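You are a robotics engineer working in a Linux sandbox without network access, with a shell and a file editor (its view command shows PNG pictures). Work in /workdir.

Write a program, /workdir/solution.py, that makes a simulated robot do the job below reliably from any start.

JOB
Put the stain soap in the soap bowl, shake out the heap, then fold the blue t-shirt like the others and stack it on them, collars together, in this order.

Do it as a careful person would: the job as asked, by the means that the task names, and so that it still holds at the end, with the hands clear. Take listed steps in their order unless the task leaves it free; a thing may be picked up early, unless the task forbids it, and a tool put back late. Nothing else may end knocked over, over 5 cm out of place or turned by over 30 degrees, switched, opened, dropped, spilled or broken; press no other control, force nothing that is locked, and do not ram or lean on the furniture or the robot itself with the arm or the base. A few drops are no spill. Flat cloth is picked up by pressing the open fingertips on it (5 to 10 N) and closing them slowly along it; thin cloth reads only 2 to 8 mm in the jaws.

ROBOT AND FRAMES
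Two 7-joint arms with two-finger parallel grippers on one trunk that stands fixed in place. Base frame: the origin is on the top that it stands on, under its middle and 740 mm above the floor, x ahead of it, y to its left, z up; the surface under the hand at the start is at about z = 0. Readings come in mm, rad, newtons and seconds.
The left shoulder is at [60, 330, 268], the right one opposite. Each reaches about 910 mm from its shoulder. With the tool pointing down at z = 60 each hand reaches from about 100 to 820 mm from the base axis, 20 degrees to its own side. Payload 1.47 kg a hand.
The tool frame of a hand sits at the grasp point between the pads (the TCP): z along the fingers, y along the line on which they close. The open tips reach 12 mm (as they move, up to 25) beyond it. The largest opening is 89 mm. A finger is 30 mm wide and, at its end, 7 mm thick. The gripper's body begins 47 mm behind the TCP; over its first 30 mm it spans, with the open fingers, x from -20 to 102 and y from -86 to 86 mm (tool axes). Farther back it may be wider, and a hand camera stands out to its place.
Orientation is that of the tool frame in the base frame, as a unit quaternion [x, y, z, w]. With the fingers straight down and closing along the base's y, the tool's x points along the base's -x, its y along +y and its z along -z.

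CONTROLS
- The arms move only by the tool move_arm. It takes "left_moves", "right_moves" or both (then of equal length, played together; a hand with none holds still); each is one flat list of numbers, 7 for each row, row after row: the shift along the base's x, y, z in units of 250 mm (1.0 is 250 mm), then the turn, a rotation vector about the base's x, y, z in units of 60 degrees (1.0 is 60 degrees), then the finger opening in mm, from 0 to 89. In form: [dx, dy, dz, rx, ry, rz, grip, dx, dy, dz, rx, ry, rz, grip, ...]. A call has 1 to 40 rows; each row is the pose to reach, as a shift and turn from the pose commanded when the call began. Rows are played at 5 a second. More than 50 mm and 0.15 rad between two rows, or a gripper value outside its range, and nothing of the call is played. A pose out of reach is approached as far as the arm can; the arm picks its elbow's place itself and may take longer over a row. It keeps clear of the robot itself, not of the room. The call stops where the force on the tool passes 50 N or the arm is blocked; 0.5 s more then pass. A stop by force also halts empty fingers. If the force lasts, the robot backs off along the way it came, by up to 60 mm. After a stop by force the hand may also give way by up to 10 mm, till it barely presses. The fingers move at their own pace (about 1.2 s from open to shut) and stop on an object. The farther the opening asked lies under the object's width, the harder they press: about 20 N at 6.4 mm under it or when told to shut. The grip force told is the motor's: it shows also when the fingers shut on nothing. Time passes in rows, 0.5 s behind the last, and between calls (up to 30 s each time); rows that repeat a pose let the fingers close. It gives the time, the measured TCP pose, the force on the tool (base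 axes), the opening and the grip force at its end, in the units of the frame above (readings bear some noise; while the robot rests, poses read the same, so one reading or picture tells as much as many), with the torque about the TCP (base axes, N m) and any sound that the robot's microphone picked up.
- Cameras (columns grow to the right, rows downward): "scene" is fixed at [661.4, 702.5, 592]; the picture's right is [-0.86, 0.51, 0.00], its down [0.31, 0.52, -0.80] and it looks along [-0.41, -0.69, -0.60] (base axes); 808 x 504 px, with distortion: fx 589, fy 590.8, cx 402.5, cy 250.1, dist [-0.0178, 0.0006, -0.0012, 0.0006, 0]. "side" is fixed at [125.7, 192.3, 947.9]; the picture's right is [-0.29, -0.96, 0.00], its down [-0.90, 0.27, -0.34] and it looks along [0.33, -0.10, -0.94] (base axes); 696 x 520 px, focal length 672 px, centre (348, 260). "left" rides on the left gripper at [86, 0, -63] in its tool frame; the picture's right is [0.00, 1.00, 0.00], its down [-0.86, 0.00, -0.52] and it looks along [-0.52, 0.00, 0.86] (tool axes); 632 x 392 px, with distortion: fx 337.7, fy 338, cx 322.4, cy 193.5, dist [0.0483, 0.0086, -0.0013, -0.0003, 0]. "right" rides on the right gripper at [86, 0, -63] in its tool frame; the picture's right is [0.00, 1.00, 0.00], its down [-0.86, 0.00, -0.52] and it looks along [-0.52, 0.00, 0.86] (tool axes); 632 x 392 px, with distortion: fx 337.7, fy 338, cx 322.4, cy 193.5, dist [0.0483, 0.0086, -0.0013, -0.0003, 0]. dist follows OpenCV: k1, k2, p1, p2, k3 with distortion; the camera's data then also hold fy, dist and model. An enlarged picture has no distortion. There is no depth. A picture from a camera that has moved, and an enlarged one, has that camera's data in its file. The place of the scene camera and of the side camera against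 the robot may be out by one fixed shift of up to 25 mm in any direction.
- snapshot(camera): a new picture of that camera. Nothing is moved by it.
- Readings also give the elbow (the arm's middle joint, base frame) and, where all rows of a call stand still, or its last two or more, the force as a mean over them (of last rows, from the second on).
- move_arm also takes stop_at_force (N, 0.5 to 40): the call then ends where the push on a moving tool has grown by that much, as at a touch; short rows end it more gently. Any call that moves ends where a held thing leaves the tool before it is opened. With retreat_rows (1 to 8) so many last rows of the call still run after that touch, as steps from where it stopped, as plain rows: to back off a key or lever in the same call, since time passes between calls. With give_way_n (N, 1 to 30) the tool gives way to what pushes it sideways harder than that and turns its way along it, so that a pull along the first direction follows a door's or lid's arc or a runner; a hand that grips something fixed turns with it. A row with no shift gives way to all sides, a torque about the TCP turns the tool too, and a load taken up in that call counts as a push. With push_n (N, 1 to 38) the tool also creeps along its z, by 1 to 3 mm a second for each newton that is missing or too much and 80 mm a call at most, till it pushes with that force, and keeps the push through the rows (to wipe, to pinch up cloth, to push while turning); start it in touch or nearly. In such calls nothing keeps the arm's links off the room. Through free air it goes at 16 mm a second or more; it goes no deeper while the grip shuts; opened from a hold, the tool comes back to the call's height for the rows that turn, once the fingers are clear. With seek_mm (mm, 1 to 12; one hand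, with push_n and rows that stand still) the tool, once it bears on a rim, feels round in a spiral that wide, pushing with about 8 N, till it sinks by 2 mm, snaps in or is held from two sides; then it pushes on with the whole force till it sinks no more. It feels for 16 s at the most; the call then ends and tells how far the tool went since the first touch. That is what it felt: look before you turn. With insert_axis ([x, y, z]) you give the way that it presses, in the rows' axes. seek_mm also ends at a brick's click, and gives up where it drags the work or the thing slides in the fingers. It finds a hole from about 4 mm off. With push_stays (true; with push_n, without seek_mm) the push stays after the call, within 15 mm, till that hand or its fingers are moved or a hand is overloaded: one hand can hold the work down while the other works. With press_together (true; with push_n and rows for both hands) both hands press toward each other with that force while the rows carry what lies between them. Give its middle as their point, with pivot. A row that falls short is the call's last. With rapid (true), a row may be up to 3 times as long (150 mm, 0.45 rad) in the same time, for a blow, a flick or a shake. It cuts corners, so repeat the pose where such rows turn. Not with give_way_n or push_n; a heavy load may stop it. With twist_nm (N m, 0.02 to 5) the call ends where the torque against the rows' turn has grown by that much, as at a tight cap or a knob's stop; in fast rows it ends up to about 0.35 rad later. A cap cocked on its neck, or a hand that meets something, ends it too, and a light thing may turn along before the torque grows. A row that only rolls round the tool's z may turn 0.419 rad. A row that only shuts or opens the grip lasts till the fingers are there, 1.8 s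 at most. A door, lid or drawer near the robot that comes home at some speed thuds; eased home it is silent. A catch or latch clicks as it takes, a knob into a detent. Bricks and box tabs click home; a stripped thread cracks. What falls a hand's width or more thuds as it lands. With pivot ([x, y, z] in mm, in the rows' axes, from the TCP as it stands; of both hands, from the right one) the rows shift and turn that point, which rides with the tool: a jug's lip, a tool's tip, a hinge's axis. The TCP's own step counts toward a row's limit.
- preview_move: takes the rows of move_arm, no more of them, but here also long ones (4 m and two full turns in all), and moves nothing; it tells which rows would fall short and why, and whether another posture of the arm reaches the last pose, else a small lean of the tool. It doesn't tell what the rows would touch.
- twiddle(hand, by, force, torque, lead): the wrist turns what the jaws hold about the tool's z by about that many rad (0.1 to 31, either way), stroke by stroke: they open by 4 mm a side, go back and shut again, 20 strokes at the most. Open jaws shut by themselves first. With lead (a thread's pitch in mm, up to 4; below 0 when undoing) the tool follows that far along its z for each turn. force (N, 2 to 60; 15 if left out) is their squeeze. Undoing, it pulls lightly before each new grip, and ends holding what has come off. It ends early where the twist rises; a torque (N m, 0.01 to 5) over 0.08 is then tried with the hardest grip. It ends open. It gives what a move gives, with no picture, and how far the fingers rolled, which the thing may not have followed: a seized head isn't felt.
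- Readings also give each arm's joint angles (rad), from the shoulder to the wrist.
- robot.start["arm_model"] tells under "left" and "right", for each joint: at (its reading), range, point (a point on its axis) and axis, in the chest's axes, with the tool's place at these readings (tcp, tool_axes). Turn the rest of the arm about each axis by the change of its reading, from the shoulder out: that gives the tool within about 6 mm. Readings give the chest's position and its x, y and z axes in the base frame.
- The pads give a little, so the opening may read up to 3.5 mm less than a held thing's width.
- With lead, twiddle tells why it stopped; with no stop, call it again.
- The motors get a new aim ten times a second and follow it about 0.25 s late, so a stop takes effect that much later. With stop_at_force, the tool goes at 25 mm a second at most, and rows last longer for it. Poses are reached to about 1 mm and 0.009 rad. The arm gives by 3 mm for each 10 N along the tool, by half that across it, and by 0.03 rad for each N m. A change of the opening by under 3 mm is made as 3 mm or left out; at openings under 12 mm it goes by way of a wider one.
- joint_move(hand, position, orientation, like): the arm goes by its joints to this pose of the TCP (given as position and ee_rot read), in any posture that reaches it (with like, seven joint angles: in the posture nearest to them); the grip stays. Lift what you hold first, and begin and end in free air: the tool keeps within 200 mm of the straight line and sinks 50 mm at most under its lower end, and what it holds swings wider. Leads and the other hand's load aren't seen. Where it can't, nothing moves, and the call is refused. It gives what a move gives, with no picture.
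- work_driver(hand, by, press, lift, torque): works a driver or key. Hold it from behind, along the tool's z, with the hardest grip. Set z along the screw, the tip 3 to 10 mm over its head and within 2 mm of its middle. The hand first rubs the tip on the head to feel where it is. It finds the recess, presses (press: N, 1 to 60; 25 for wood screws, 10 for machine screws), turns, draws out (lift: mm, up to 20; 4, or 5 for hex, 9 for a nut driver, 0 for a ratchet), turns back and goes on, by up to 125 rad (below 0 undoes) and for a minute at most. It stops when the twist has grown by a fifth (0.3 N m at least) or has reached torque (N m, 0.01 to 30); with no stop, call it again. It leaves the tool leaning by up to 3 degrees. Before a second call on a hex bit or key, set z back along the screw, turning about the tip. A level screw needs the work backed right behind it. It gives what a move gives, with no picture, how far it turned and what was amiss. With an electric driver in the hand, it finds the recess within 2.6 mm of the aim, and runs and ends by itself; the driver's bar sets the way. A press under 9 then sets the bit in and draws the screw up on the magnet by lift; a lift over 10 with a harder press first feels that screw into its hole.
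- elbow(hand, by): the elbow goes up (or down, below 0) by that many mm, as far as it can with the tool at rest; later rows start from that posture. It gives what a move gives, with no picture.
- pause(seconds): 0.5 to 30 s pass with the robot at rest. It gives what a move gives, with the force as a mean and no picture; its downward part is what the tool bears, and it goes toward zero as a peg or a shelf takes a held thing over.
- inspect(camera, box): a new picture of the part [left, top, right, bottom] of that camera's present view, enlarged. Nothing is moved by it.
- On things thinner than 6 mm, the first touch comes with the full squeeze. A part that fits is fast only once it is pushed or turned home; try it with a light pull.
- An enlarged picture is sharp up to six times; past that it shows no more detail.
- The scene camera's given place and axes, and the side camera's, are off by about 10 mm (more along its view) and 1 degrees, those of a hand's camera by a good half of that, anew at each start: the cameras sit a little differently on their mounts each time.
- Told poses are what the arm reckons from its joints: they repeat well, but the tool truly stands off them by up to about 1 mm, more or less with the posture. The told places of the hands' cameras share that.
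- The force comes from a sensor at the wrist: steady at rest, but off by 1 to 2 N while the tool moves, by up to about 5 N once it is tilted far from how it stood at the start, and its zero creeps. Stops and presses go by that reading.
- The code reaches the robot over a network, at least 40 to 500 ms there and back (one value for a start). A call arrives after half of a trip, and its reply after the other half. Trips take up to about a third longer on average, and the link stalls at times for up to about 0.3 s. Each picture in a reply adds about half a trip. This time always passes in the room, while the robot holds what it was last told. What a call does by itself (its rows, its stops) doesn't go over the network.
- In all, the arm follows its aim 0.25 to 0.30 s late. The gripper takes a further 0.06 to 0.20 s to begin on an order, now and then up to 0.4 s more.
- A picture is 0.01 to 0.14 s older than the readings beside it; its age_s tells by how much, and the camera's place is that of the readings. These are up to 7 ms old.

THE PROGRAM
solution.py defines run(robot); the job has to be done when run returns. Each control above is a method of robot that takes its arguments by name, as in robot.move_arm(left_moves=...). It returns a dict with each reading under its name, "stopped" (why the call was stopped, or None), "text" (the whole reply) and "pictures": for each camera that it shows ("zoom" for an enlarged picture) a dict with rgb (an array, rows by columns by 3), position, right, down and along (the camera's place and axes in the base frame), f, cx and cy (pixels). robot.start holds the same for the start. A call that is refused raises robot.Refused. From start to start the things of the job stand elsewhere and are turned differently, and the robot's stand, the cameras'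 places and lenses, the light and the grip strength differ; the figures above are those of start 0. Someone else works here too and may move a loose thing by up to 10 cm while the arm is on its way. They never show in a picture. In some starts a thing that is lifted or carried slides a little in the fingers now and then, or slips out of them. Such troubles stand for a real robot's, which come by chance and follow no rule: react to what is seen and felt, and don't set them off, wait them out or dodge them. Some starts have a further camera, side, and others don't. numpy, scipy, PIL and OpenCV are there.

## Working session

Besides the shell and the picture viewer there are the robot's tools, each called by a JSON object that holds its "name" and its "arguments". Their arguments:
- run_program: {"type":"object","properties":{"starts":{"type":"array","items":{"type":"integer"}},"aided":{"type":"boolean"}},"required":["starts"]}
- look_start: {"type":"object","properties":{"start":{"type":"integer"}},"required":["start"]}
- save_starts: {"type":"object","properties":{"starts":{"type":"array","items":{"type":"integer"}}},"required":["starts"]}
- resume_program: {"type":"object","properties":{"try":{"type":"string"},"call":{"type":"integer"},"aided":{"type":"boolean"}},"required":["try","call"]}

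Start 0 reads:
time_s: 0.0
left_position: [357.6, 293.7, 362.4]
left_ee_rot: [0.0, 1.0, 0.0, 0.001]
left_force: [0.0, 0.0, 0.0]
left_torque: [0.0, 0.0, 0.0]
left_opening: 88.9
left_grip_force: 0.0
left_joint angles: [1.141, -0.82, -0.613, 2.162, -0.438, 1.688, -2.503]
left_elbow: [10.9, 510.9, 499.1]
right_position: [384.1, -74.7, 330.0]
right_ee_rot: [0.0, 1.0, 0.001, 0.0]
right_force: [0.0, 0.0, 0.0]
right_torque: [0.0, 0.0, 0.0]
right_opening: 88.9
right_grip_force: 0.1
right_joint angles: [0.747, -0.227, -0.072, 1.986, -0.016, 1.381, -2.461]
right_elbow: [52.0, -343.1, 565.0]
chest position: [-0.0, 0.1, 267.9]
chest axes: [[1.0, -0.0004, 0.0], [0.0004, 1.0, 0.0], [0.0, 0.0, 1.0]]
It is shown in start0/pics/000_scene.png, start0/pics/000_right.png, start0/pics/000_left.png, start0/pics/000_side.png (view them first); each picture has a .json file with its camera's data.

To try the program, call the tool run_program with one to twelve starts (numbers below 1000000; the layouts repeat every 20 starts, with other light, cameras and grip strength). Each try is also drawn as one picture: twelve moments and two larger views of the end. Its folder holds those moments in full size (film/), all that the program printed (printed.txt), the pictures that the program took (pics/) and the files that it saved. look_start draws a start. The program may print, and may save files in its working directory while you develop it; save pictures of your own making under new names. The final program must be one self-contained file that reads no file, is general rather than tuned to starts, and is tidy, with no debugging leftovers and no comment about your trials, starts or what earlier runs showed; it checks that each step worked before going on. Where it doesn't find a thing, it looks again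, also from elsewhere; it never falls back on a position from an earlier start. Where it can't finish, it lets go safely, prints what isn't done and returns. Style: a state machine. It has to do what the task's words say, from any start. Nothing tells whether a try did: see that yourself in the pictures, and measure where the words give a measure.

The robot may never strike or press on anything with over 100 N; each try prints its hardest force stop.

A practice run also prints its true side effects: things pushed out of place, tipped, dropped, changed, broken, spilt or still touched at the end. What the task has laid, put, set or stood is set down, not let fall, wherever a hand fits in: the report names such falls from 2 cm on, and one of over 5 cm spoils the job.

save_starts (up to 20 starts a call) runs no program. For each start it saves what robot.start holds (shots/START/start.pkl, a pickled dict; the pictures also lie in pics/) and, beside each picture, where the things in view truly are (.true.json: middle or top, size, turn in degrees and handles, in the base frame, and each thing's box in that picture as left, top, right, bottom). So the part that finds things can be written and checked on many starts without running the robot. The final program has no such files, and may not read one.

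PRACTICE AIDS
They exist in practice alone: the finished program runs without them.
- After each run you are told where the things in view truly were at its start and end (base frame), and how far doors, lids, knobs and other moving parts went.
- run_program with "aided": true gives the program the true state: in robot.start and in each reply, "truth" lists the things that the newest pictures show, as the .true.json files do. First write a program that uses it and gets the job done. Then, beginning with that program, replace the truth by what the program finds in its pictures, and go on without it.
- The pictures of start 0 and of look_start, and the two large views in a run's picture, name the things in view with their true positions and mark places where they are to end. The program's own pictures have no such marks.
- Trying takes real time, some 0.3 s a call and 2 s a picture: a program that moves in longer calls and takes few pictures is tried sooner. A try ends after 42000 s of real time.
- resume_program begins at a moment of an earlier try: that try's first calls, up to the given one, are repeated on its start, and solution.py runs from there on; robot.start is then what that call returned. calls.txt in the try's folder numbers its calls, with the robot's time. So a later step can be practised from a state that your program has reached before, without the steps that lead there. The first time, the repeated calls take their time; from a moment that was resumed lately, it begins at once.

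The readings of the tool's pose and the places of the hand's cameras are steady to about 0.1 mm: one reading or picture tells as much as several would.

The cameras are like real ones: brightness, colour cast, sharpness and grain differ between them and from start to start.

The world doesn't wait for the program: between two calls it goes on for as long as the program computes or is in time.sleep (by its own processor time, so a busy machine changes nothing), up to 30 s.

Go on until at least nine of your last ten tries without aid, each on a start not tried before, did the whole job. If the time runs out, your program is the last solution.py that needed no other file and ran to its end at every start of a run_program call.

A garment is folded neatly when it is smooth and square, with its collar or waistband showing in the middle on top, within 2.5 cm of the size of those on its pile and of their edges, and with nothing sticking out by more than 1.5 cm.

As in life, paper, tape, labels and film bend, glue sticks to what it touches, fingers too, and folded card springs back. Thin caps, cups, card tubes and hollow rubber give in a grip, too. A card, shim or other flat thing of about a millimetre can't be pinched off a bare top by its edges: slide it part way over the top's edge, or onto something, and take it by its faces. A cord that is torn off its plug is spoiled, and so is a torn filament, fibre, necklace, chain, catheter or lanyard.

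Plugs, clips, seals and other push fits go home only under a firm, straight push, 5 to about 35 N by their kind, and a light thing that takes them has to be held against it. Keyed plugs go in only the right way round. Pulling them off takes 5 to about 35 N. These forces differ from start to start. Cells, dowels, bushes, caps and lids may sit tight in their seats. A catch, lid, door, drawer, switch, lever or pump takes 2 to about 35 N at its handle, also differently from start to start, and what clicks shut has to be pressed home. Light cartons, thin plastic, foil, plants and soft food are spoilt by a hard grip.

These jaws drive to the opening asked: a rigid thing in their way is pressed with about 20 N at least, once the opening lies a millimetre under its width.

```bash
cd /workdir; ls -laR . | head -50; cat start0/pics/*.json; nproc; free -g; python3 -c "import sys, cv2, scipy, numpy; print(sys.version, cv2.__version__, scipy.__version__, numpy.__version__)"
```

```text
.:
total 16
drwxr-xr-x  4 agent agent 4096 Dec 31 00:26 .
drwxr-xr-x 22 root  root  4096 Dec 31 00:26 ..
drwxr-xr-x  2 agent agent 4096 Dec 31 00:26 pics
drwxr-xr-x  3 agent agent 4096 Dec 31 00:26 start0

./pics:
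total 8
drwxr-xr-x 2 agent agent 4096 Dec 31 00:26 .
drwxr-xr-x 4 agent agent 4096 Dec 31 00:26 ..

./start0:
total 12
drwxr-xr-x 3 agent agent 4096 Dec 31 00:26 .
drwxr-xr-x 4 agent agent 4096 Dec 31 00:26 ..
drwxr-xr-x 2 agent agent 4096 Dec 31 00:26 pics

./start0/pics:
total 1524
drwxr-xr-x 2 agent agent   4096 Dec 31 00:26 .
drwxr-xr-x 3 agent agent   4096 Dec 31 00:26 ..
-rw-r--r-- 1 agent agent    270 Jan  1  1970 000_left.json
-rw-r--r-- 1 agent agent 301897 Jan  1  1970 000_left.png
-rw-r--r-- 1 agent agent    271 Jan  1  1970 000_right.json
-rw-r--r-- 1 agent agent 344644 Jan  1  1970 000_right.png
-rw-r--r-- 1 agent agent    273 Jan  1  1970 000_scene.json
-rw-r--r-- 1 agent agent 509423 Jan  1  1970 000_scene.png
-rw-r--r-- 1 agent agent    192 Jan  1  1970 000_side.json
-rw-r--r-- 1 agent agent 370810 Jan  1  1970 000_side.png
{"position": [272.1, 293.7, 426.0], "right": [-0.0008, 1.0, -0.0002], "down": [0.8547, 0.0008, 0.519], "along": [0.519, 0.0003, -0.8547], "f": 337.7, "cx": 322.4, "cy": 193.5, "fy": 338.0, "dist": [0.0483, 0.0086, -0.0013, -0.0003, 0], "model": "radial", "age_s": 0.022}{"position": [297.1, -74.8, 393.9], "right": [-0.0011, 1.0, 0.0008], "down": [0.8553, 0.0005, 0.5182], "along": [0.5183, 0.0013, -0.8553], "f": 337.7, "cx": 322.4, "cy": 193.5, "fy": 338.0, "dist": [0.0483, 0.0086, -0.0013, -0.0003, 0], "model": "radial", "age_s": 0.035}{"position": [661.4, 702.5, 592.0], "right": [-0.8581, 0.5134, 0.0], "down": [0.3085, 0.5155, -0.7994], "along": [-0.4104, -0.686, -0.6008], "f": 589.0, "cx": 402.5, "cy": 250.1, "fy": 590.8, "dist": [-0.0178, 0.0006, -0.0012, 0.0006, 0], "model": "radial", "age_s": 0.108}{"position": [125.7, 192.3, 947.9], "right": [-0.2923, -0.9563, 0.0], "down": [-0.8987, 0.2747, -0.342], "along": [0.3271, -0.1, -0.9397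], "f": 672.4, "cx": 348.0, "cy": 260.0, "age_s": 0.092}2
               total        used        free      shared  buff/cache   available
Mem:               3           0           3           0           0           3
Swap:              0           0           0
3.13.15 (main, Aug  5 2026, 12:25:43) [GCC 15.3.0] 4.12.0 1.16.1 2.3.5
```

View /workdir/start0/pics/000_scene.png

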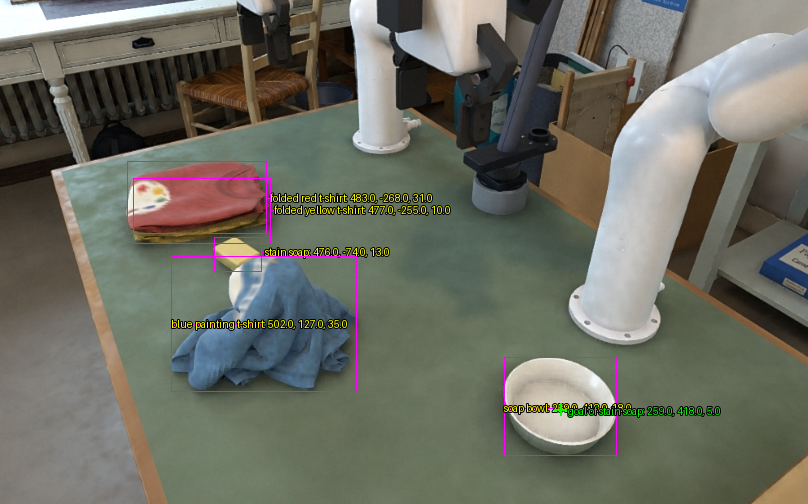

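View /workdir/start0/pics/000_side.png

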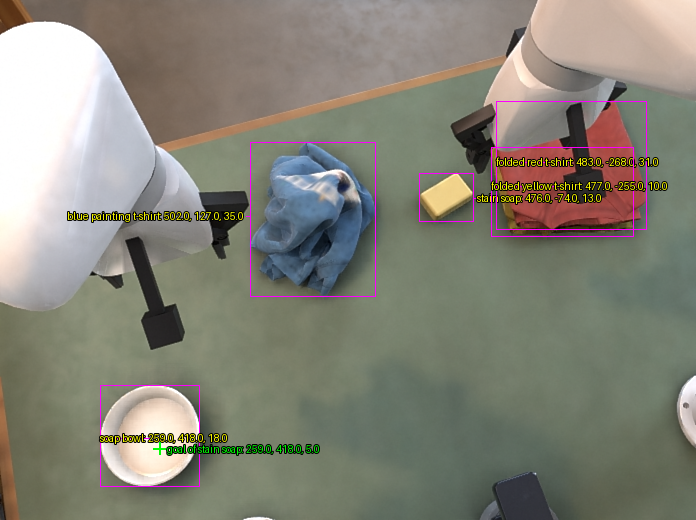

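View /workdir/start0/pics/000_left.png

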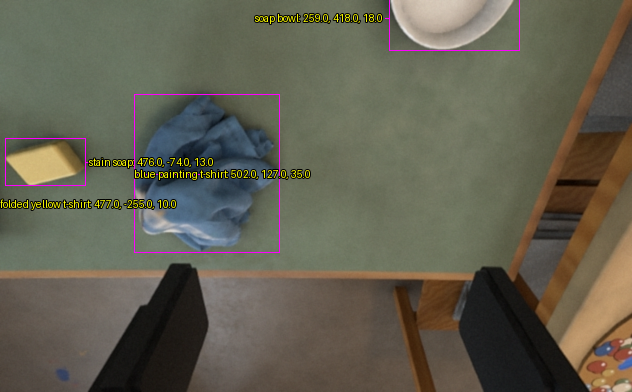

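View /workdir/start0/pics/000_right.png

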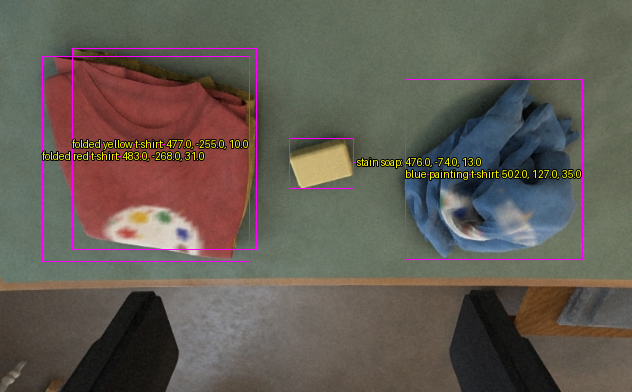

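{"name": "save_starts", "arguments": {"starts": [0,1,2,3,4,5,6,7,8,9,10,11,12,13,14,15,16,17,18,19]}}

```text
shots/0: start.pkl, pics/000_scene.true.json, pics/000_right.true.json, pics/000_left.true.json, pics/000_side.true.json
shots/1: start.pkl, pics/000_scene.true.json, pics/000_right.true.json, pics/000_left.true.json, pics/000_side.true.json
shots/2: start.pkl, pics/000_scene.true.json, pics/000_right.true.json, pics/000_left.true.json, pics/000_side.true.json
shots/3: start.pkl, pics/000_scene.true.json, pics/000_right.true.json, pics/000_left.true.json, pics/000_side.true.json
shots/4: start.pkl, pics/000_scene.true.json, pics/000_right.true.json, pics/000_left.true.json, pics/000_side.true.json
shots/5: start.pkl, pics/000_scene.true.json, pics/000_right.true.json, pics/000_left.true.json, pics/000_side.true.json
shots/6: start.pkl, pics/000_scene.true.json, pics/000_right.true.json, pics/000_left.true.json, pics/000_side.true.json
shots/7: start.pkl, pics/000_scene.true.json, pics/000_right.true.json, pics/000_left.true.json, pics/000_side.true.json
shots/8: start.pkl, pics/000_scene.true.json, pics/000_right.true.json, pics/000_left.true.json, pics/000_side.true.json
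shots/9: start.pkl, pics/000_scene.true.json, pics/000_right.true.json, pics/000_left.true.json, pics/000_side.true.json
shots/10: start.pkl, pics/000_scene.true.json, pics/000_right.true.json, pics/000_left.true.json, pics/000_side.true.json
shots/11: start.pkl, pics/000_scene.true.json, pics/000_right.true.json, pics/000_left.true.json, pics/000_side.true.json
shots/12: start.pkl, pics/000_scene.true.json, pics/000_right.true.json, pics/000_left.true.json, pics/000_side.true.json
shots/13: start.pkl, pics/000_scene.true.json, pics/000_right.true.json, pics/000_left.true.json, pics/000_side.true.json
shots/14: start.pkl, pics/000_scene.true.json, pics/000_right.true.json, pics/000_left.true.json, pics/000_side.true.json
shots/15: start.pkl, pics/000_scene.true.json, pics/000_right.true.json, pics/000_left.true.json, pics/000_side.true.json
shots/16: start.pkl, pics/000_scene.true.json, pics/000_right.true.json, pics/000_left.true.json, pics/000_side.true.json
shots/17: start.pkl, pics/000_scene.true.json, pics/000_right.true.json, pics/000_left.true.json, pics/000_side.true.json
shots/18: start.pkl, pics/000_scene.true.json, pics/000_right.true.json, pics/000_left.true.json, pics/000_side.true.json
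shots/19: start.pkl, pics/000_scene.true.json, pics/000_right.true.json, pics/000_left.true.json, pics/000_side.true.json
```

```bash
cd /workdir; ls -R shots/0 shots/1; cat shots/0/pics/000_scene.true.json; echo; python3 -c "
import pickle
d=pickle.load(open('shots/0/start.pkl','rb'))
for k,v in d.items():
    if k=='pictures':
        for c,p in v.items(): print(c,{a:(b if a!='rgb' else b.shape) for a,b in p.items()})
    else: print(k,v)
"; pip list 2>/dev/null; which gcc g++ cc clang
```

```text
shots/0:
pics
start.pkl

shots/0/pics:
000_left.json
000_left.png
000_left.true.json
000_right.json
000_right.png
000_right.true.json
000_scene.json
000_scene.png
000_scene.true.json
000_side.json
000_side.png
000_side.true.json

shots/1:
pics
start.pkl

shots/1/pics:
000_left.json
000_left.png
000_left.true.json
000_right.json
000_right.png
000_right.true.json
000_scene.json
000_scene.png
000_scene.true.json
000_side.json
000_side.png
000_side.true.json
{"time_s": 0.0, "things": [{"name": "stain soap", "centre": [476.0, -74.0, 13.0], "size": [70.0, 45.0, 25.0], "yaw": 106.0, "tilt": 0, "foot_top_z": [0.0, 25.0], "box": [214, 237, 261, 271]}, {"name": "bowl", "top": [259.0, 418.0, 5.0], "size": [78.0, 78.0], "yaw": 177.0}, {"name": "blue painting t-shirt", "centre": [502.0, 127.0, 35.0], "corners": [[501.0, 33.0, 10.0], [629.0, 108.0, 4.0], [487.0, 230.0, 6.0], [382.0, 143.0, 7.0]], "top_z": 128.0, "own_corners": [[578.0, 155.0, 2.0], [516.0, 108.0, 1.0], [447.0, 211.0, 1.0], [587.0, 85.0, 3.0]], "lies_open": 0.17, "neck": [397.0, 137.0, 2.0], "box": [171, 256, 356, 391]}, {"name": "folded red t-shirt", "centre": [483.0, -268.0, 31.0], "size": [215.0, 244.0, 21.0], "yaw": 79.0, "tilt": 0, "foot_top_z": [21.0, 41.0], "box": [127, 161, 266, 233]}, {"name": "folded yellow t-shirt",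 "centre": [477.0, -255.0, 10.0], "size": [215.0, 244.0, 21.0], "yaw": 78.0, "tilt": 0, "foot_top_z": [-2.0, 22.0], "box": [133, 178, 270, 243]}, {"name": "soap bowl", "centre": [259.0, 418.0, 18.0], "size": [128.0, 125.0, 35.0], "yaw": 177.0, "tilt": 0, "foot_top_z": [0.0, 35.0], "box": [504, 357, 616, 455]}]}
stopped None
text time_s: 0.0
left_position: [357.6, 293.7, 362.4]
left_ee_rot: [0.0, 1.0, 0.0, 0.001]
left_force: [0.0, 0.0, 0.0]
left_torque: [0.0, 0.0, 0.0]
left_opening: 88.9
left_grip_force: 0.0
left_joint angles: [1.141, -0.82, -0.613, 2.162, -0.438, 1.688, -2.503]
left_elbow: [10.9, 510.9, 499.1]
right_position: [384.1, -74.7, 330.0]
right_ee_rot: [0.0, 1.0, 0.001, 0.0]
right_force: [0.0, 0.0, 0.0]
right_torque: [0.0, 0.0, 0.0]
right_opening: 88.9
right_grip_force: 0.1
right_joint angles: [0.747, -0.227, -0.072, 1.986, -0.016, 1.381, -2.461]
right_elbow: [52.0, -343.1, 565.0]
chest position: [-0.0, 0.1, 267.9]
chest axes: [[1.0, -0.0004, 0.0], [0.0004, 1.0, 0.0], [0.0, 0.0, 1.0]]
time_s 0.0
left_position [357.6, 293.7, 362.4]
left_ee_rot [0.0, 1.0, 0.0, 0.001]
left_force [0.0, 0.0, 0.0]
left_torque [0.0, 0.0, 0.0]
left_opening 88.9
left_grip_force 0.0
left_joint angles [1.141, -0.82, -0.613, 2.162, -0.438, 1.688, -2.503]
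left_elbow [10.9, 510.9, 499.1]
right_position [384.1, -74.7, 330.0]
right_ee_rot [0.0, 1.0, 0.001, 0.0]
right_force [0.0, 0.0, 0.0]
right_torque [0.0, 0.0, 0.0]
right_opening 88.9
right_grip_force 0.1
right_joint angles [0.747, -0.227, -0.072, 1.986, -0.016, 1.381, -2.461]
right_elbow [52.0, -343.1, 565.0]
chest position [-0.0, 0.1, 267.9]
chest axes [[1.0, -0.0004, 0.0], [0.0004, 1.0, 0.0], [0.0, 0.0, 1.0]]
scene {'position': array([661.4, 702.5, 592. ]), 'right': array([-0.8581,  0.5134,  0.    ]), 'down': array([ 0.3085,  0.5155, -0.7994]), 'along': array([-0.4104, -0.686 , -0.6008]), 'f': 589.0, 'cx': 402.5, 'cy': 250.1, 'fy': 590.8, 'dist': array([-0.0178,  0.0006, -0.0012,  0.0006,  0.    ]), 'model': 'radial', 'age_s': 0.108, 'rgb': (504, 808, 3)}
right {'position': array([297.1, -74.8, 393.9]), 'right': array([-1.1e-03,  1.0e+00,  8.0e-04]), 'down': array([8.553e-01, 5.000e-04, 5.182e-01]), 'along': array([ 0.5183,  0.0013, -0.8553]), 'f': 337.7, 'cx': 322.4, 'cy': 193.5, 'fy': 338.0, 'dist': array([ 0.0483,  0.0086, -0.0013, -0.0003,  0.    ]), 'model': 'radial', 'age_s': 0.035, 'rgb': (392, 632, 3)}
left {'position': array([272.1, 293.7, 426. ]), 'right': array([-8.e-04,  1.e+00, -2.e-04]), 'down': array([8.547e-01, 8.000e-04, 5.190e-01]), 'along': array([ 5.190e-01,  3.000e-04, -8.547e-01]), 'f': 337.7, 'cx': 322.4, 'cy': 193.5, 'fy': 338.0, 'dist': array([ 0.0483,  0.0086, -0.0013, -0.0003,  0.    ]), 'model': 'radial', 'age_s': 0.022, 'rgb': (392, 632, 3)}
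side {'position': array([125.7, 192.3, 947.9]), 'right': array([-0.2923, -0.9563,  0.    ]), 'down': array([-0.8987,  0.2747, -0.342 ]), 'along': array([ 0.3271, -0.1   , -0.9397]), 'f': 672.4, 'cx': 348.0, 'cy': 260.0, 'age_s': 0.092, 'rgb': (520, 696, 3)}
arm_model {'left': {'at': [1.14092, -0.82065, -0.61261, 2.16176, -0.4379, 1.68738, -2.50245], 'range': [[-3.05433, 3.05433], [-2.02458, 2.05949], [-3.05433, 3.05433], [-0.05236, 3.15905], [-3.05433, 3.05433], [-1.65806, 3.10669], [-3.05433, 3.05433]], 'point': [[60.0, 330.0, 0.0], [60.0, 330.0, 0.0], [-29.3, 524.8, 199.8], [10.3, 510.8, 231.2], [296.2, 339.1, 341.1], [296.2, 339.1, 341.1], [357.3, 293.7, 244.1]], 'axis': [[0.0, 0.0, -1.0], [0.909, 0.4167, 0.0], [0.3049, -0.665, -0.6818], [0.5804, 0.6973, -0.4206], [-0.7969, 0.5926, -0.1172], [0.5967, 0.8025, 0.0005], [-0.001, 0.0001, 1.0]], 'slides': [False, False, False, False, False, False, False], 'tcp': [357.5, 293.7, 94.3], 'tool_axes': [[-1.0, 0.0002, -0.001], [0.0002, 1.0, -0.0001], [0.001, -0.0001, -1.0]]}, 'right': {'at': [0.7477, -0.22637, -0.07103, 1.98584, -0.01553, 1.38108, -2.46039], 'range': [[-3.05433, 3.05433], [-2.02458, 2.05949], [-3.05433, 3.05433], [-0.05236, 3.15905], [-3.05433, 3.05433], [-1.65806, 3.10669], [-3.05433, 3.05433]], 'point': [[60.0, -330.0, 0.0], [60.0, -330.0, 0.0], [11.8, -374.7, 285.6], [51.7, -342.7, 297.3], [325.1, -122.6, 309.0], [325.1, -122.6, 309.0], [384.1, -74.7, 212.0]], 'axis': [[0.0, 0.0, 1.0], [-0.68, 0.7332, 0.0], [-0.1645, -0.1526, 0.9745], [-0.6275, 0.7784, 0.0159], [0.7627, 0.6187, -0.1881], [-0.6299, 0.7767, 0.0008], [-0.0001, 0.0009, -1.0]], 'slides': [False, False, False, False, False, False, False], 'tcp': [384.1, -74.5, 62.2], 'tool_axes': [[-1.0, -0.0002, 0.0001], [-0.0002, 1.0, 0.0009], [-0.0001, 0.0009, -1.0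]]}}which: no gcc in (/usr/local/sbin:/usr/local/bin:/usr/sbin:/usr/bin:/sbin:/bin)
which: no g++ in (/usr/local/sbin:/usr/local/bin:/usr/sbin:/usr/bin:/sbin:/bin)
which: no cc in (/usr/local/sbin:/usr/local/bin:/usr/sbin:/usr/bin:/sbin:/bin)
which: no clang in (/usr/local/sbin:/usr/local/bin:/usr/sbin:/usr/bin:/sbin:/bin)
```

```bash
cd /workdir; mkdir -p tools view; cat > tools/mont.py <<'EOF'
import sys, cv2, numpy as np
def mont(files, cols, out, w=None, labels=None):
    ims=[]
    for i,f in enumerate(files):
        im=cv2.imread(f) if isinstance(f,str) else f
        if im is None: im=np.zeros((100,160,3),np.uint8)
        if w: im=cv2.resize(im,(w,int(im.shape[0]*w/im.shape[1])),interpolation=cv2.INTER_AREA)
        im=im.copy()
        lab=labels[i] if labels else (f[-28:] if isinstance(f,str) else str(i))
        cv2.putText(im,lab,(3,14),0,0.45,(0,0,0),3);cv2.putText(im,lab,(3,14),0,0.45,(0,255,255),1)
        ims.append(im)
    H=max(i.shape[0] for i in ims);W=max(i.shape[1] for i in ims)
    rows=(len(ims)+cols-1)//cols
    M=np.zeros((rows*H,cols*W,3),np.uint8)
    for k,i in enumerate(ims):
        M[k//cols*H:k//cols*H+i.shape[0],k%cols*W:k%cols*W+i.shape[1]]=i
    cv2.imwrite(out,M)
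if __name__=='__main__':
    mont(sys.argv[4:],int(sys.argv[2]),sys.argv[1],int(sys.argv[3]) or None)
EOF
python3 tools/mont.py view/a.jpg 4 480 $(for i in $(seq 0 19); do echo shots/$i/pics/000_scene.png; done)
python3 tools/mont.py view/b.jpg 5 400 $(for i in $(seq 0 19); do echo shots/$i/pics/000_side.png; done)
python3 - <<'EOF'
import json,pickle,glob
for i in range(20):
    T={}
    for f in glob.glob(f'shots/{i}/pics/*.true.json'):
        for t in json.load(open(f))['things']: T[t['name']]=t
    d=pickle.load(open(f'shots/{i}/start.pkl','rb'))
    print(i,list(d['pictures']),d['left_position'],d['right_position'],d['pictures']['scene']['position'],d['pictures'].get('side',{}).get('position'))
    for n,t in T.items():
        print('   ',n,t.get('centre'),t.get('size'),t.get('yaw'),t.get('top_z',''),t.get('lies_open',''))
EOF
```

```text
0 ['scene', 'right', 'left', 'side'] [357.6, 293.7, 362.4] [384.1, -74.7, 330.0] [661.4 702.5 592. ] [125.7 192.3 947.9]
    stain soap [476.0, -74.0, 13.0] [70.0, 45.0, 25.0] 106.0  
    bowl None [78.0, 78.0] 177.0  
    blue painting t-shirt [502.0, 127.0, 35.0] None None 128.0 0.17
    folded red t-shirt [483.0, -268.0, 31.0] [215.0, 244.0, 21.0] 79.0  
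    folded yellow t-shirt [477.0, -255.0, 10.0] [215.0, 244.0, 21.0] 78.0  
    soap bowl [259.0, 418.0, 18.0] [128.0, 125.0, 35.0] 177.0  
1 ['scene', 'right', 'left', 'side'] [398.2, 528.8, 343.9] [391.4, 9.6, 371.9] [908.7 829.6 913.5] [   9.8  411.4 1279.7]
    stain soap [472.0, 70.0, 13.0] [70.0, 45.0, 25.0] -159.0  
    bowl None [78.0, 78.0] 169.0  
    blue painting t-shirt [523.0, 277.0, 35.0] None None 126.0 0.17
    soap bowl [180.0, 511.0, 18.0] [128.0, 125.0, 35.0] 169.0  
    small canvas [380.0, 870.0, 129.0] [240.0, 180.0, 18.0] -3.0  
    folded red t-shirt [523.0, -167.0, 31.0] [215.0, 244.0, 21.0] 88.0  
    folded yellow t-shirt [517.0, -161.0, 10.0] [215.0, 244.0, 21.0] 87.0  
2 ['scene', 'right', 'left', 'side'] [375.1, 399.2, 373.6] [462.8, 1.5, 337.4] [ 957.4 -139.1  658.5] [ 337.2  109.7 1077.8]
    stain soap [559.0, 149.0, 13.0] [70.0, 45.0, 25.0] -105.0  
    bowl None [78.0, 78.0] -53.0  
    blue painting t-shirt [422.0, 212.0, 35.0] None None 127.0 0.17
3 ['scene', 'right', 'left', 'side'] [373.2, 118.3, 322.1] [374.5, -270.2, 327.2] [820.4 -14.3 776.7] [285.2  57.1 984.8]
    stain soap [445.0, -253.0, 13.0] [70.0, 45.0, 25.0] -134.0  
    bowl None [78.0, 78.0] 150.0  
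    blue painting t-shirt [516.0, -133.0, 35.0] None None 128.0 0.17
    soap bowl [241.0, 172.0, 18.0] [128.0, 125.0, 35.0] 150.0  
    folded red t-shirt [520.0, -513.0, 31.0] [215.0, 244.0, 21.0] 97.0  
    folded yellow t-shirt [510.0, -514.0, 10.0] [215.0, 244.0, 21.0] 96.0  
4 ['scene', 'right', 'left', 'side'] [338.7, 196.2, 371.7] [665.1, -330.2, 216.2] [1012.3  118.4  766.2] [ 129.8  -33.9 1081. ]
    stain soap [448.0, -125.0, 13.0] [70.0, 45.0, 25.0] -19.0  
    bowl None [78.0, 78.0] 155.0  
    blue painting t-shirt [582.0, 86.0, 35.0] None None 128.0 0.17
    folded red t-shirt [478.0, -323.0, 31.0] [215.0, 244.0, 21.0] 72.0  
    folded yellow t-shirt [474.0, -315.0, 10.0] [215.0, 244.0, 21.0] 71.0  
    black pan rack [643.0, -322.0, -170.0] [160.0, 40.0, 16.0] -90.0  
    soap bowl [211.0, 319.0, 18.0] [128.0, 125.0, 35.0] 155.0  
    small rinsing cup [640.0, -462.0, -159.0] [44.0, 44.0, 38.0] -90.0  
5 ['scene', 'right', 'left', 'side'] [450.0, 105.1, 267.8] [419.9, -195.1, 282.6] [1095.3  431.1  871.3] [ 46.8  91.  952.6]
    stain soap [449.0, -253.0, 13.0] [70.0, 45.0, 25.0] 117.0  
    bowl None [78.0, 78.0] -178.0  
    blue painting t-shirt [508.0, -43.0, 35.0] None None 128.0 0.17
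    soap bowl [249.0, 212.0, 18.0] [128.0, 125.0, 35.0] -178.0  
    folded red t-shirt [491.0, -531.0, 31.0] [215.0, 244.0, 21.0] 114.0  
    folded yellow t-shirt [483.0, -530.0, 10.0] [215.0, 244.0, 21.0] 112.0  
6 ['scene', 'right', 'left', 'side'] [408.1, 218.2, 315.2] [450.0, -108.6, 270.3] [1035.8  -30.5 1028.6] [ 19.8 110.2 929.1]
    stain soap [440.0, -188.0, 13.0] [70.0, 45.0, 25.0] 51.0  
    bowl None [78.0, 78.0] 160.0  
    blue painting t-shirt [574.0, 91.0, 35.0] None None 128.0 0.17
    soap bowl [228.0, 275.0, 18.0] [128.0, 125.0, 35.0] 160.0  
    folded red t-shirt [479.0, -396.0, 31.0] [215.0, 244.0, 21.0] 79.0  
    folded yellow t-shirt [474.0, -383.0, 10.0] [215.0, 244.0, 21.0] 78.0  
7 ['scene', 'right', 'left', 'side'] [362.7, 146.9, 353.8] [436.1, -154.9, 276.5] [1010.3  262.3 1027.8] [-41.9  -3.5 944.5]
    stain soap [443.0, -216.0, 13.0] [70.0, 45.0, 25.0] 117.0  
    bowl None [78.0, 78.0] -169.0  
    blue painting t-shirt [453.0, -10.0, 35.0] None None 128.0 0.17
    folded red t-shirt [429.0, -473.0, 31.0] [215.0, 244.0, 21.0] 111.0  
    soap bowl [218.0, 321.0, 18.0] [128.0, 125.0, 35.0] -169.0  
    folded yellow t-shirt [420.0, -474.0, 10.0] [215.0, 244.0, 21.0] 109.0  
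8 ['scene', 'right', 'left', 'side'] [369.4, 129.9, 311.1] [424.3, -185.5, 294.7] [757.1 468.9 632.2] [ 22.9 167.5 927.7]
    stain soap [459.0, -254.0, 13.0] [70.0, 45.0, 25.0] -157.0  
    bowl None [78.0, 78.0] 166.0  
    blue painting t-shirt [543.0, -20.0, 35.0] None None 128.0 0.17
    soap bowl [259.0, 236.0, 18.0] [128.0, 125.0, 35.0] 166.0  
    folded red t-shirt [479.0, -518.0, 31.0] [215.0, 244.0, 21.0] 78.0  
    folded yellow t-shirt [474.0, -506.0, 10.0] [215.0, 244.0, 21.0] 76.0  
9 ['scene', 'right', 'left', 'side'] [371.0, 125.3, 352.9] [398.2, -236.4, 284.8] [1193.8  355.9  774.8] [249.1 100.5 995.8]
    stain soap [472.0, -263.0, 13.0] [70.0, 45.0, 25.0] 5.0  
    bowl None [78.0, 78.0] -166.0  
    blue painting t-shirt [544.0, -21.0, 35.0] None None 128.0 0.17
    folded red t-shirt [479.0, -444.0, 31.0] [215.0, 244.0, 21.0] 72.0  
    folded yellow t-shirt [474.0, -437.0, 10.0] [215.0, 244.0, 21.0] 71.0  
    soap bowl [210.0, 205.0, 18.0] [128.0, 125.0, 35.0] -166.0  
10 ['scene', 'right', 'left', 'side'] [447.9, 277.0, 343.1] [369.5, -129.8, 344.3] [ 743.  -115.8  786.1] [-17.4 155.4 923.3]
    stain soap [500.0, -140.0, 13.0] [70.0, 45.0, 25.0] 157.0  
    bowl None [78.0, 78.0] -156.0  
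    blue painting t-shirt [549.0, 61.0, 35.0] None None 128.0 0.17
    soap bowl [217.0, 288.0, 18.0] [128.0, 125.0, 35.0] -156.0  
    folded red t-shirt [486.0, -386.0, 31.0] [215.0, 244.0, 21.0] 98.0  
    folded yellow t-shirt [476.0, -389.0, 10.0] [215.0, 244.0, 21.0] 96.0  
11 ['scene', 'right', 'left', 'side'] [382.4, 83.6, 358.3] [382.0, -261.4, 297.4] [820.8 220.2 789.8] [ 306.8   61.9 1022.8]
    stain soap [499.0, -306.0, 13.0] [70.0, 45.0, 25.0] -162.0  
    bowl None [78.0, 78.0] -171.0  
    blue painting t-shirt [486.0, -85.0, 35.0] None None 128.0 0.18
    folded red t-shirt [513.0, -505.0, 31.0] [215.0, 244.0, 21.0] 102.0  
    folded yellow t-shirt [503.0, -508.0, 10.0] [215.0, 244.0, 21.0] 101.0  
    soap bowl [263.0, 270.0, 18.0] [128.0, 125.0, 35.0] -171.0  
12 ['scene', 'right', 'left', 'side'] [406.1, 333.7, 301.8] [463.2, 2.6, 334.3] [729.  366.1 858.1] [ 275.8   -9.7 1068.5]
    stain soap [586.0, 172.0, 13.0] [70.0, 45.0, 25.0] -96.0  
    bowl None [78.0, 78.0] -119.0  
    blue painting t-shirt [410.0, 200.0, 35.0] None None 127.0 0.17
13 ['scene', 'right', 'left', 'side'] [382.0, 87.1, 329.5] [398.6, -235.4, 302.5] [ 918.6  322.  1124.2] [  78.6 -211.5 1004.1]
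    stain soap [479.0, -313.0, 13.0] [70.0, 45.0, 25.0] 31.0  
    bowl None [78.0, 78.0] 170.0  
    blue painting t-shirt [492.0, -61.0, 35.0] None None 127.0 0.17
    soap bowl [200.0, 226.0, 18.0] [128.0, 125.0, 35.0] 170.0  
    folded red t-shirt [476.0, -527.0, 31.0] [215.0, 244.0, 21.0] 85.0  
    folded yellow t-shirt [470.0, -518.0, 10.0] [215.0, 244.0, 21.0] 83.0  
14 ['scene', 'right', 'left', 'side'] [353.5, 168.3, 340.7] [415.2, -205.3, 297.9] [1014.1  427.9  897.7] [  30.  -126.9  947.4]
    stain soap [407.0, -235.0, 13.0] [70.0, 45.0, 25.0] -127.0  
    bowl None [78.0, 78.0] -163.0  
    blue painting t-shirt [443.0, 1.0, 35.0] None None 128.0 0.17
    soap bowl [195.0, 224.0, 18.0] [128.0, 125.0, 35.0] -163.0  
    folded red t-shirt [439.0, -479.0, 31.0] [215.0, 244.0, 21.0] 80.0  
    folded yellow t-shirt [433.0, -466.0, 10.0] [215.0, 244.0, 21.0] 78.0  
15 ['scene', 'right', 'left', 'side'] [444.6, 127.0, 269.3] [383.8, -260.0, 312.0] [737.2 271.1 789.6] [ 419.3  198.7 1344.8]
    stain soap [501.0, -285.0, 13.0] [70.0, 45.0, 25.0] -142.0  
    bowl None [78.0, 78.0] 176.0  
    blue painting t-shirt [523.0, -45.0, 35.0] None None 128.0 0.17
    folded red t-shirt [509.0, -480.0, 31.0] [215.0, 244.0, 21.0] 106.0  
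    soap bowl [159.0, 183.0, 18.0] [128.0, 125.0, 35.0] 176.0  
    folded yellow t-shirt [500.0, -484.0, 10.0] [215.0, 244.0, 21.0] 104.0  
16 ['scene', 'right', 'left', 'side'] [422.0, 482.6, 313.4] [386.0, 66.6, 327.7] [-17.5 845.2 626.7] [ 347.9  696.1 1247.3]
    stain soap [450.0, 75.0, 13.0] [70.0, 45.0, 25.0] -128.0  
    bowl None [78.0, 78.0] -158.0  
    blue painting t-shirt [570.0, 269.0, 35.0] None None 128.0 0.17
    soap bowl [236.0, 541.0, 18.0] [128.0, 125.0, 35.0] -158.0  
    folded red t-shirt [509.0, -200.0, 31.0] [215.0, 244.0, 21.0] 70.0  
    folded yellow t-shirt [504.0, -193.0, 10.0] [215.0, 244.0, 21.0] 69.0  
    small canvas [380.0, 870.0, 129.0] [240.0, 180.0, 18.0] -3.0  
17 ['scene', 'right', 'left', 'side'] [354.0, 167.4, 349.4] [377.7, -101.2, 369.8] [ 896.7 -122.3  649.8] [ 86.1  32.7 977.9]
    stain soap [486.0, -161.0, 13.0] [70.0, 45.0, 25.0] -64.0  
    bowl None [78.0, 78.0] 163.0  
    blue painting t-shirt [485.0, 17.0, 35.0] None None 128.0 0.17
    soap bowl [224.0, 367.0, 18.0] [128.0, 125.0, 35.0] 163.0  
18 ['scene', 'right', 'left', 'side'] [425.8, 478.7, 275.8] [389.0, 45.8, 336.2] [ 660.7 -108.2  769.8] [ 416.8  233.7 1308.3]
    stain soap [431.0, 25.0, 13.0] [70.0, 45.0, 25.0] 123.0  
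    bowl None [78.0, 78.0] 173.0  
    blue painting t-shirt [464.0, 206.0, 35.0] None None 128.0 0.17
    soap bowl [207.0, 482.0, 18.0] [128.0, 125.0, 35.0] 173.0  
    small canvas [330.0, 820.0, 129.0] [240.0, 180.0, 18.0] -3.0  
    folded red t-shirt [448.0, -241.0, 31.0] [215.0, 244.0, 21.0] 119.0  
    folded yellow t-shirt [440.0, -241.0, 10.0] [215.0, 244.0, 21.0] 118.0  
    palette [670.0, 820.0, 123.0] [300.0, 200.0, 5.0] 5.0  
19 ['scene', 'right', 'left', 'side'] [408.6, 217.9, 325.4] [379.8, -96.4, 309.7] [1185.5  130.5  904.5] [-11.5 -41.8 940.3]
    stain soap [493.0, -156.0, 13.0] [70.0, 45.0, 25.0] 89.0  
    bowl None [78.0, 78.0] -169.0  
    blue painting t-shirt [496.0, 17.0, 35.0] None None 128.0 0.17
    soap bowl [220.0, 365.0, 18.0] [128.0, 125.0, 35.0] -169.0  
    folded red t-shirt [509.0, -409.0, 31.0] [215.0, 244.0, 21.0] 77.0  
    folded yellow t-shirt [503.0, -397.0, 10.0] [215.0, 244.0, 21.0] 76.0  
```

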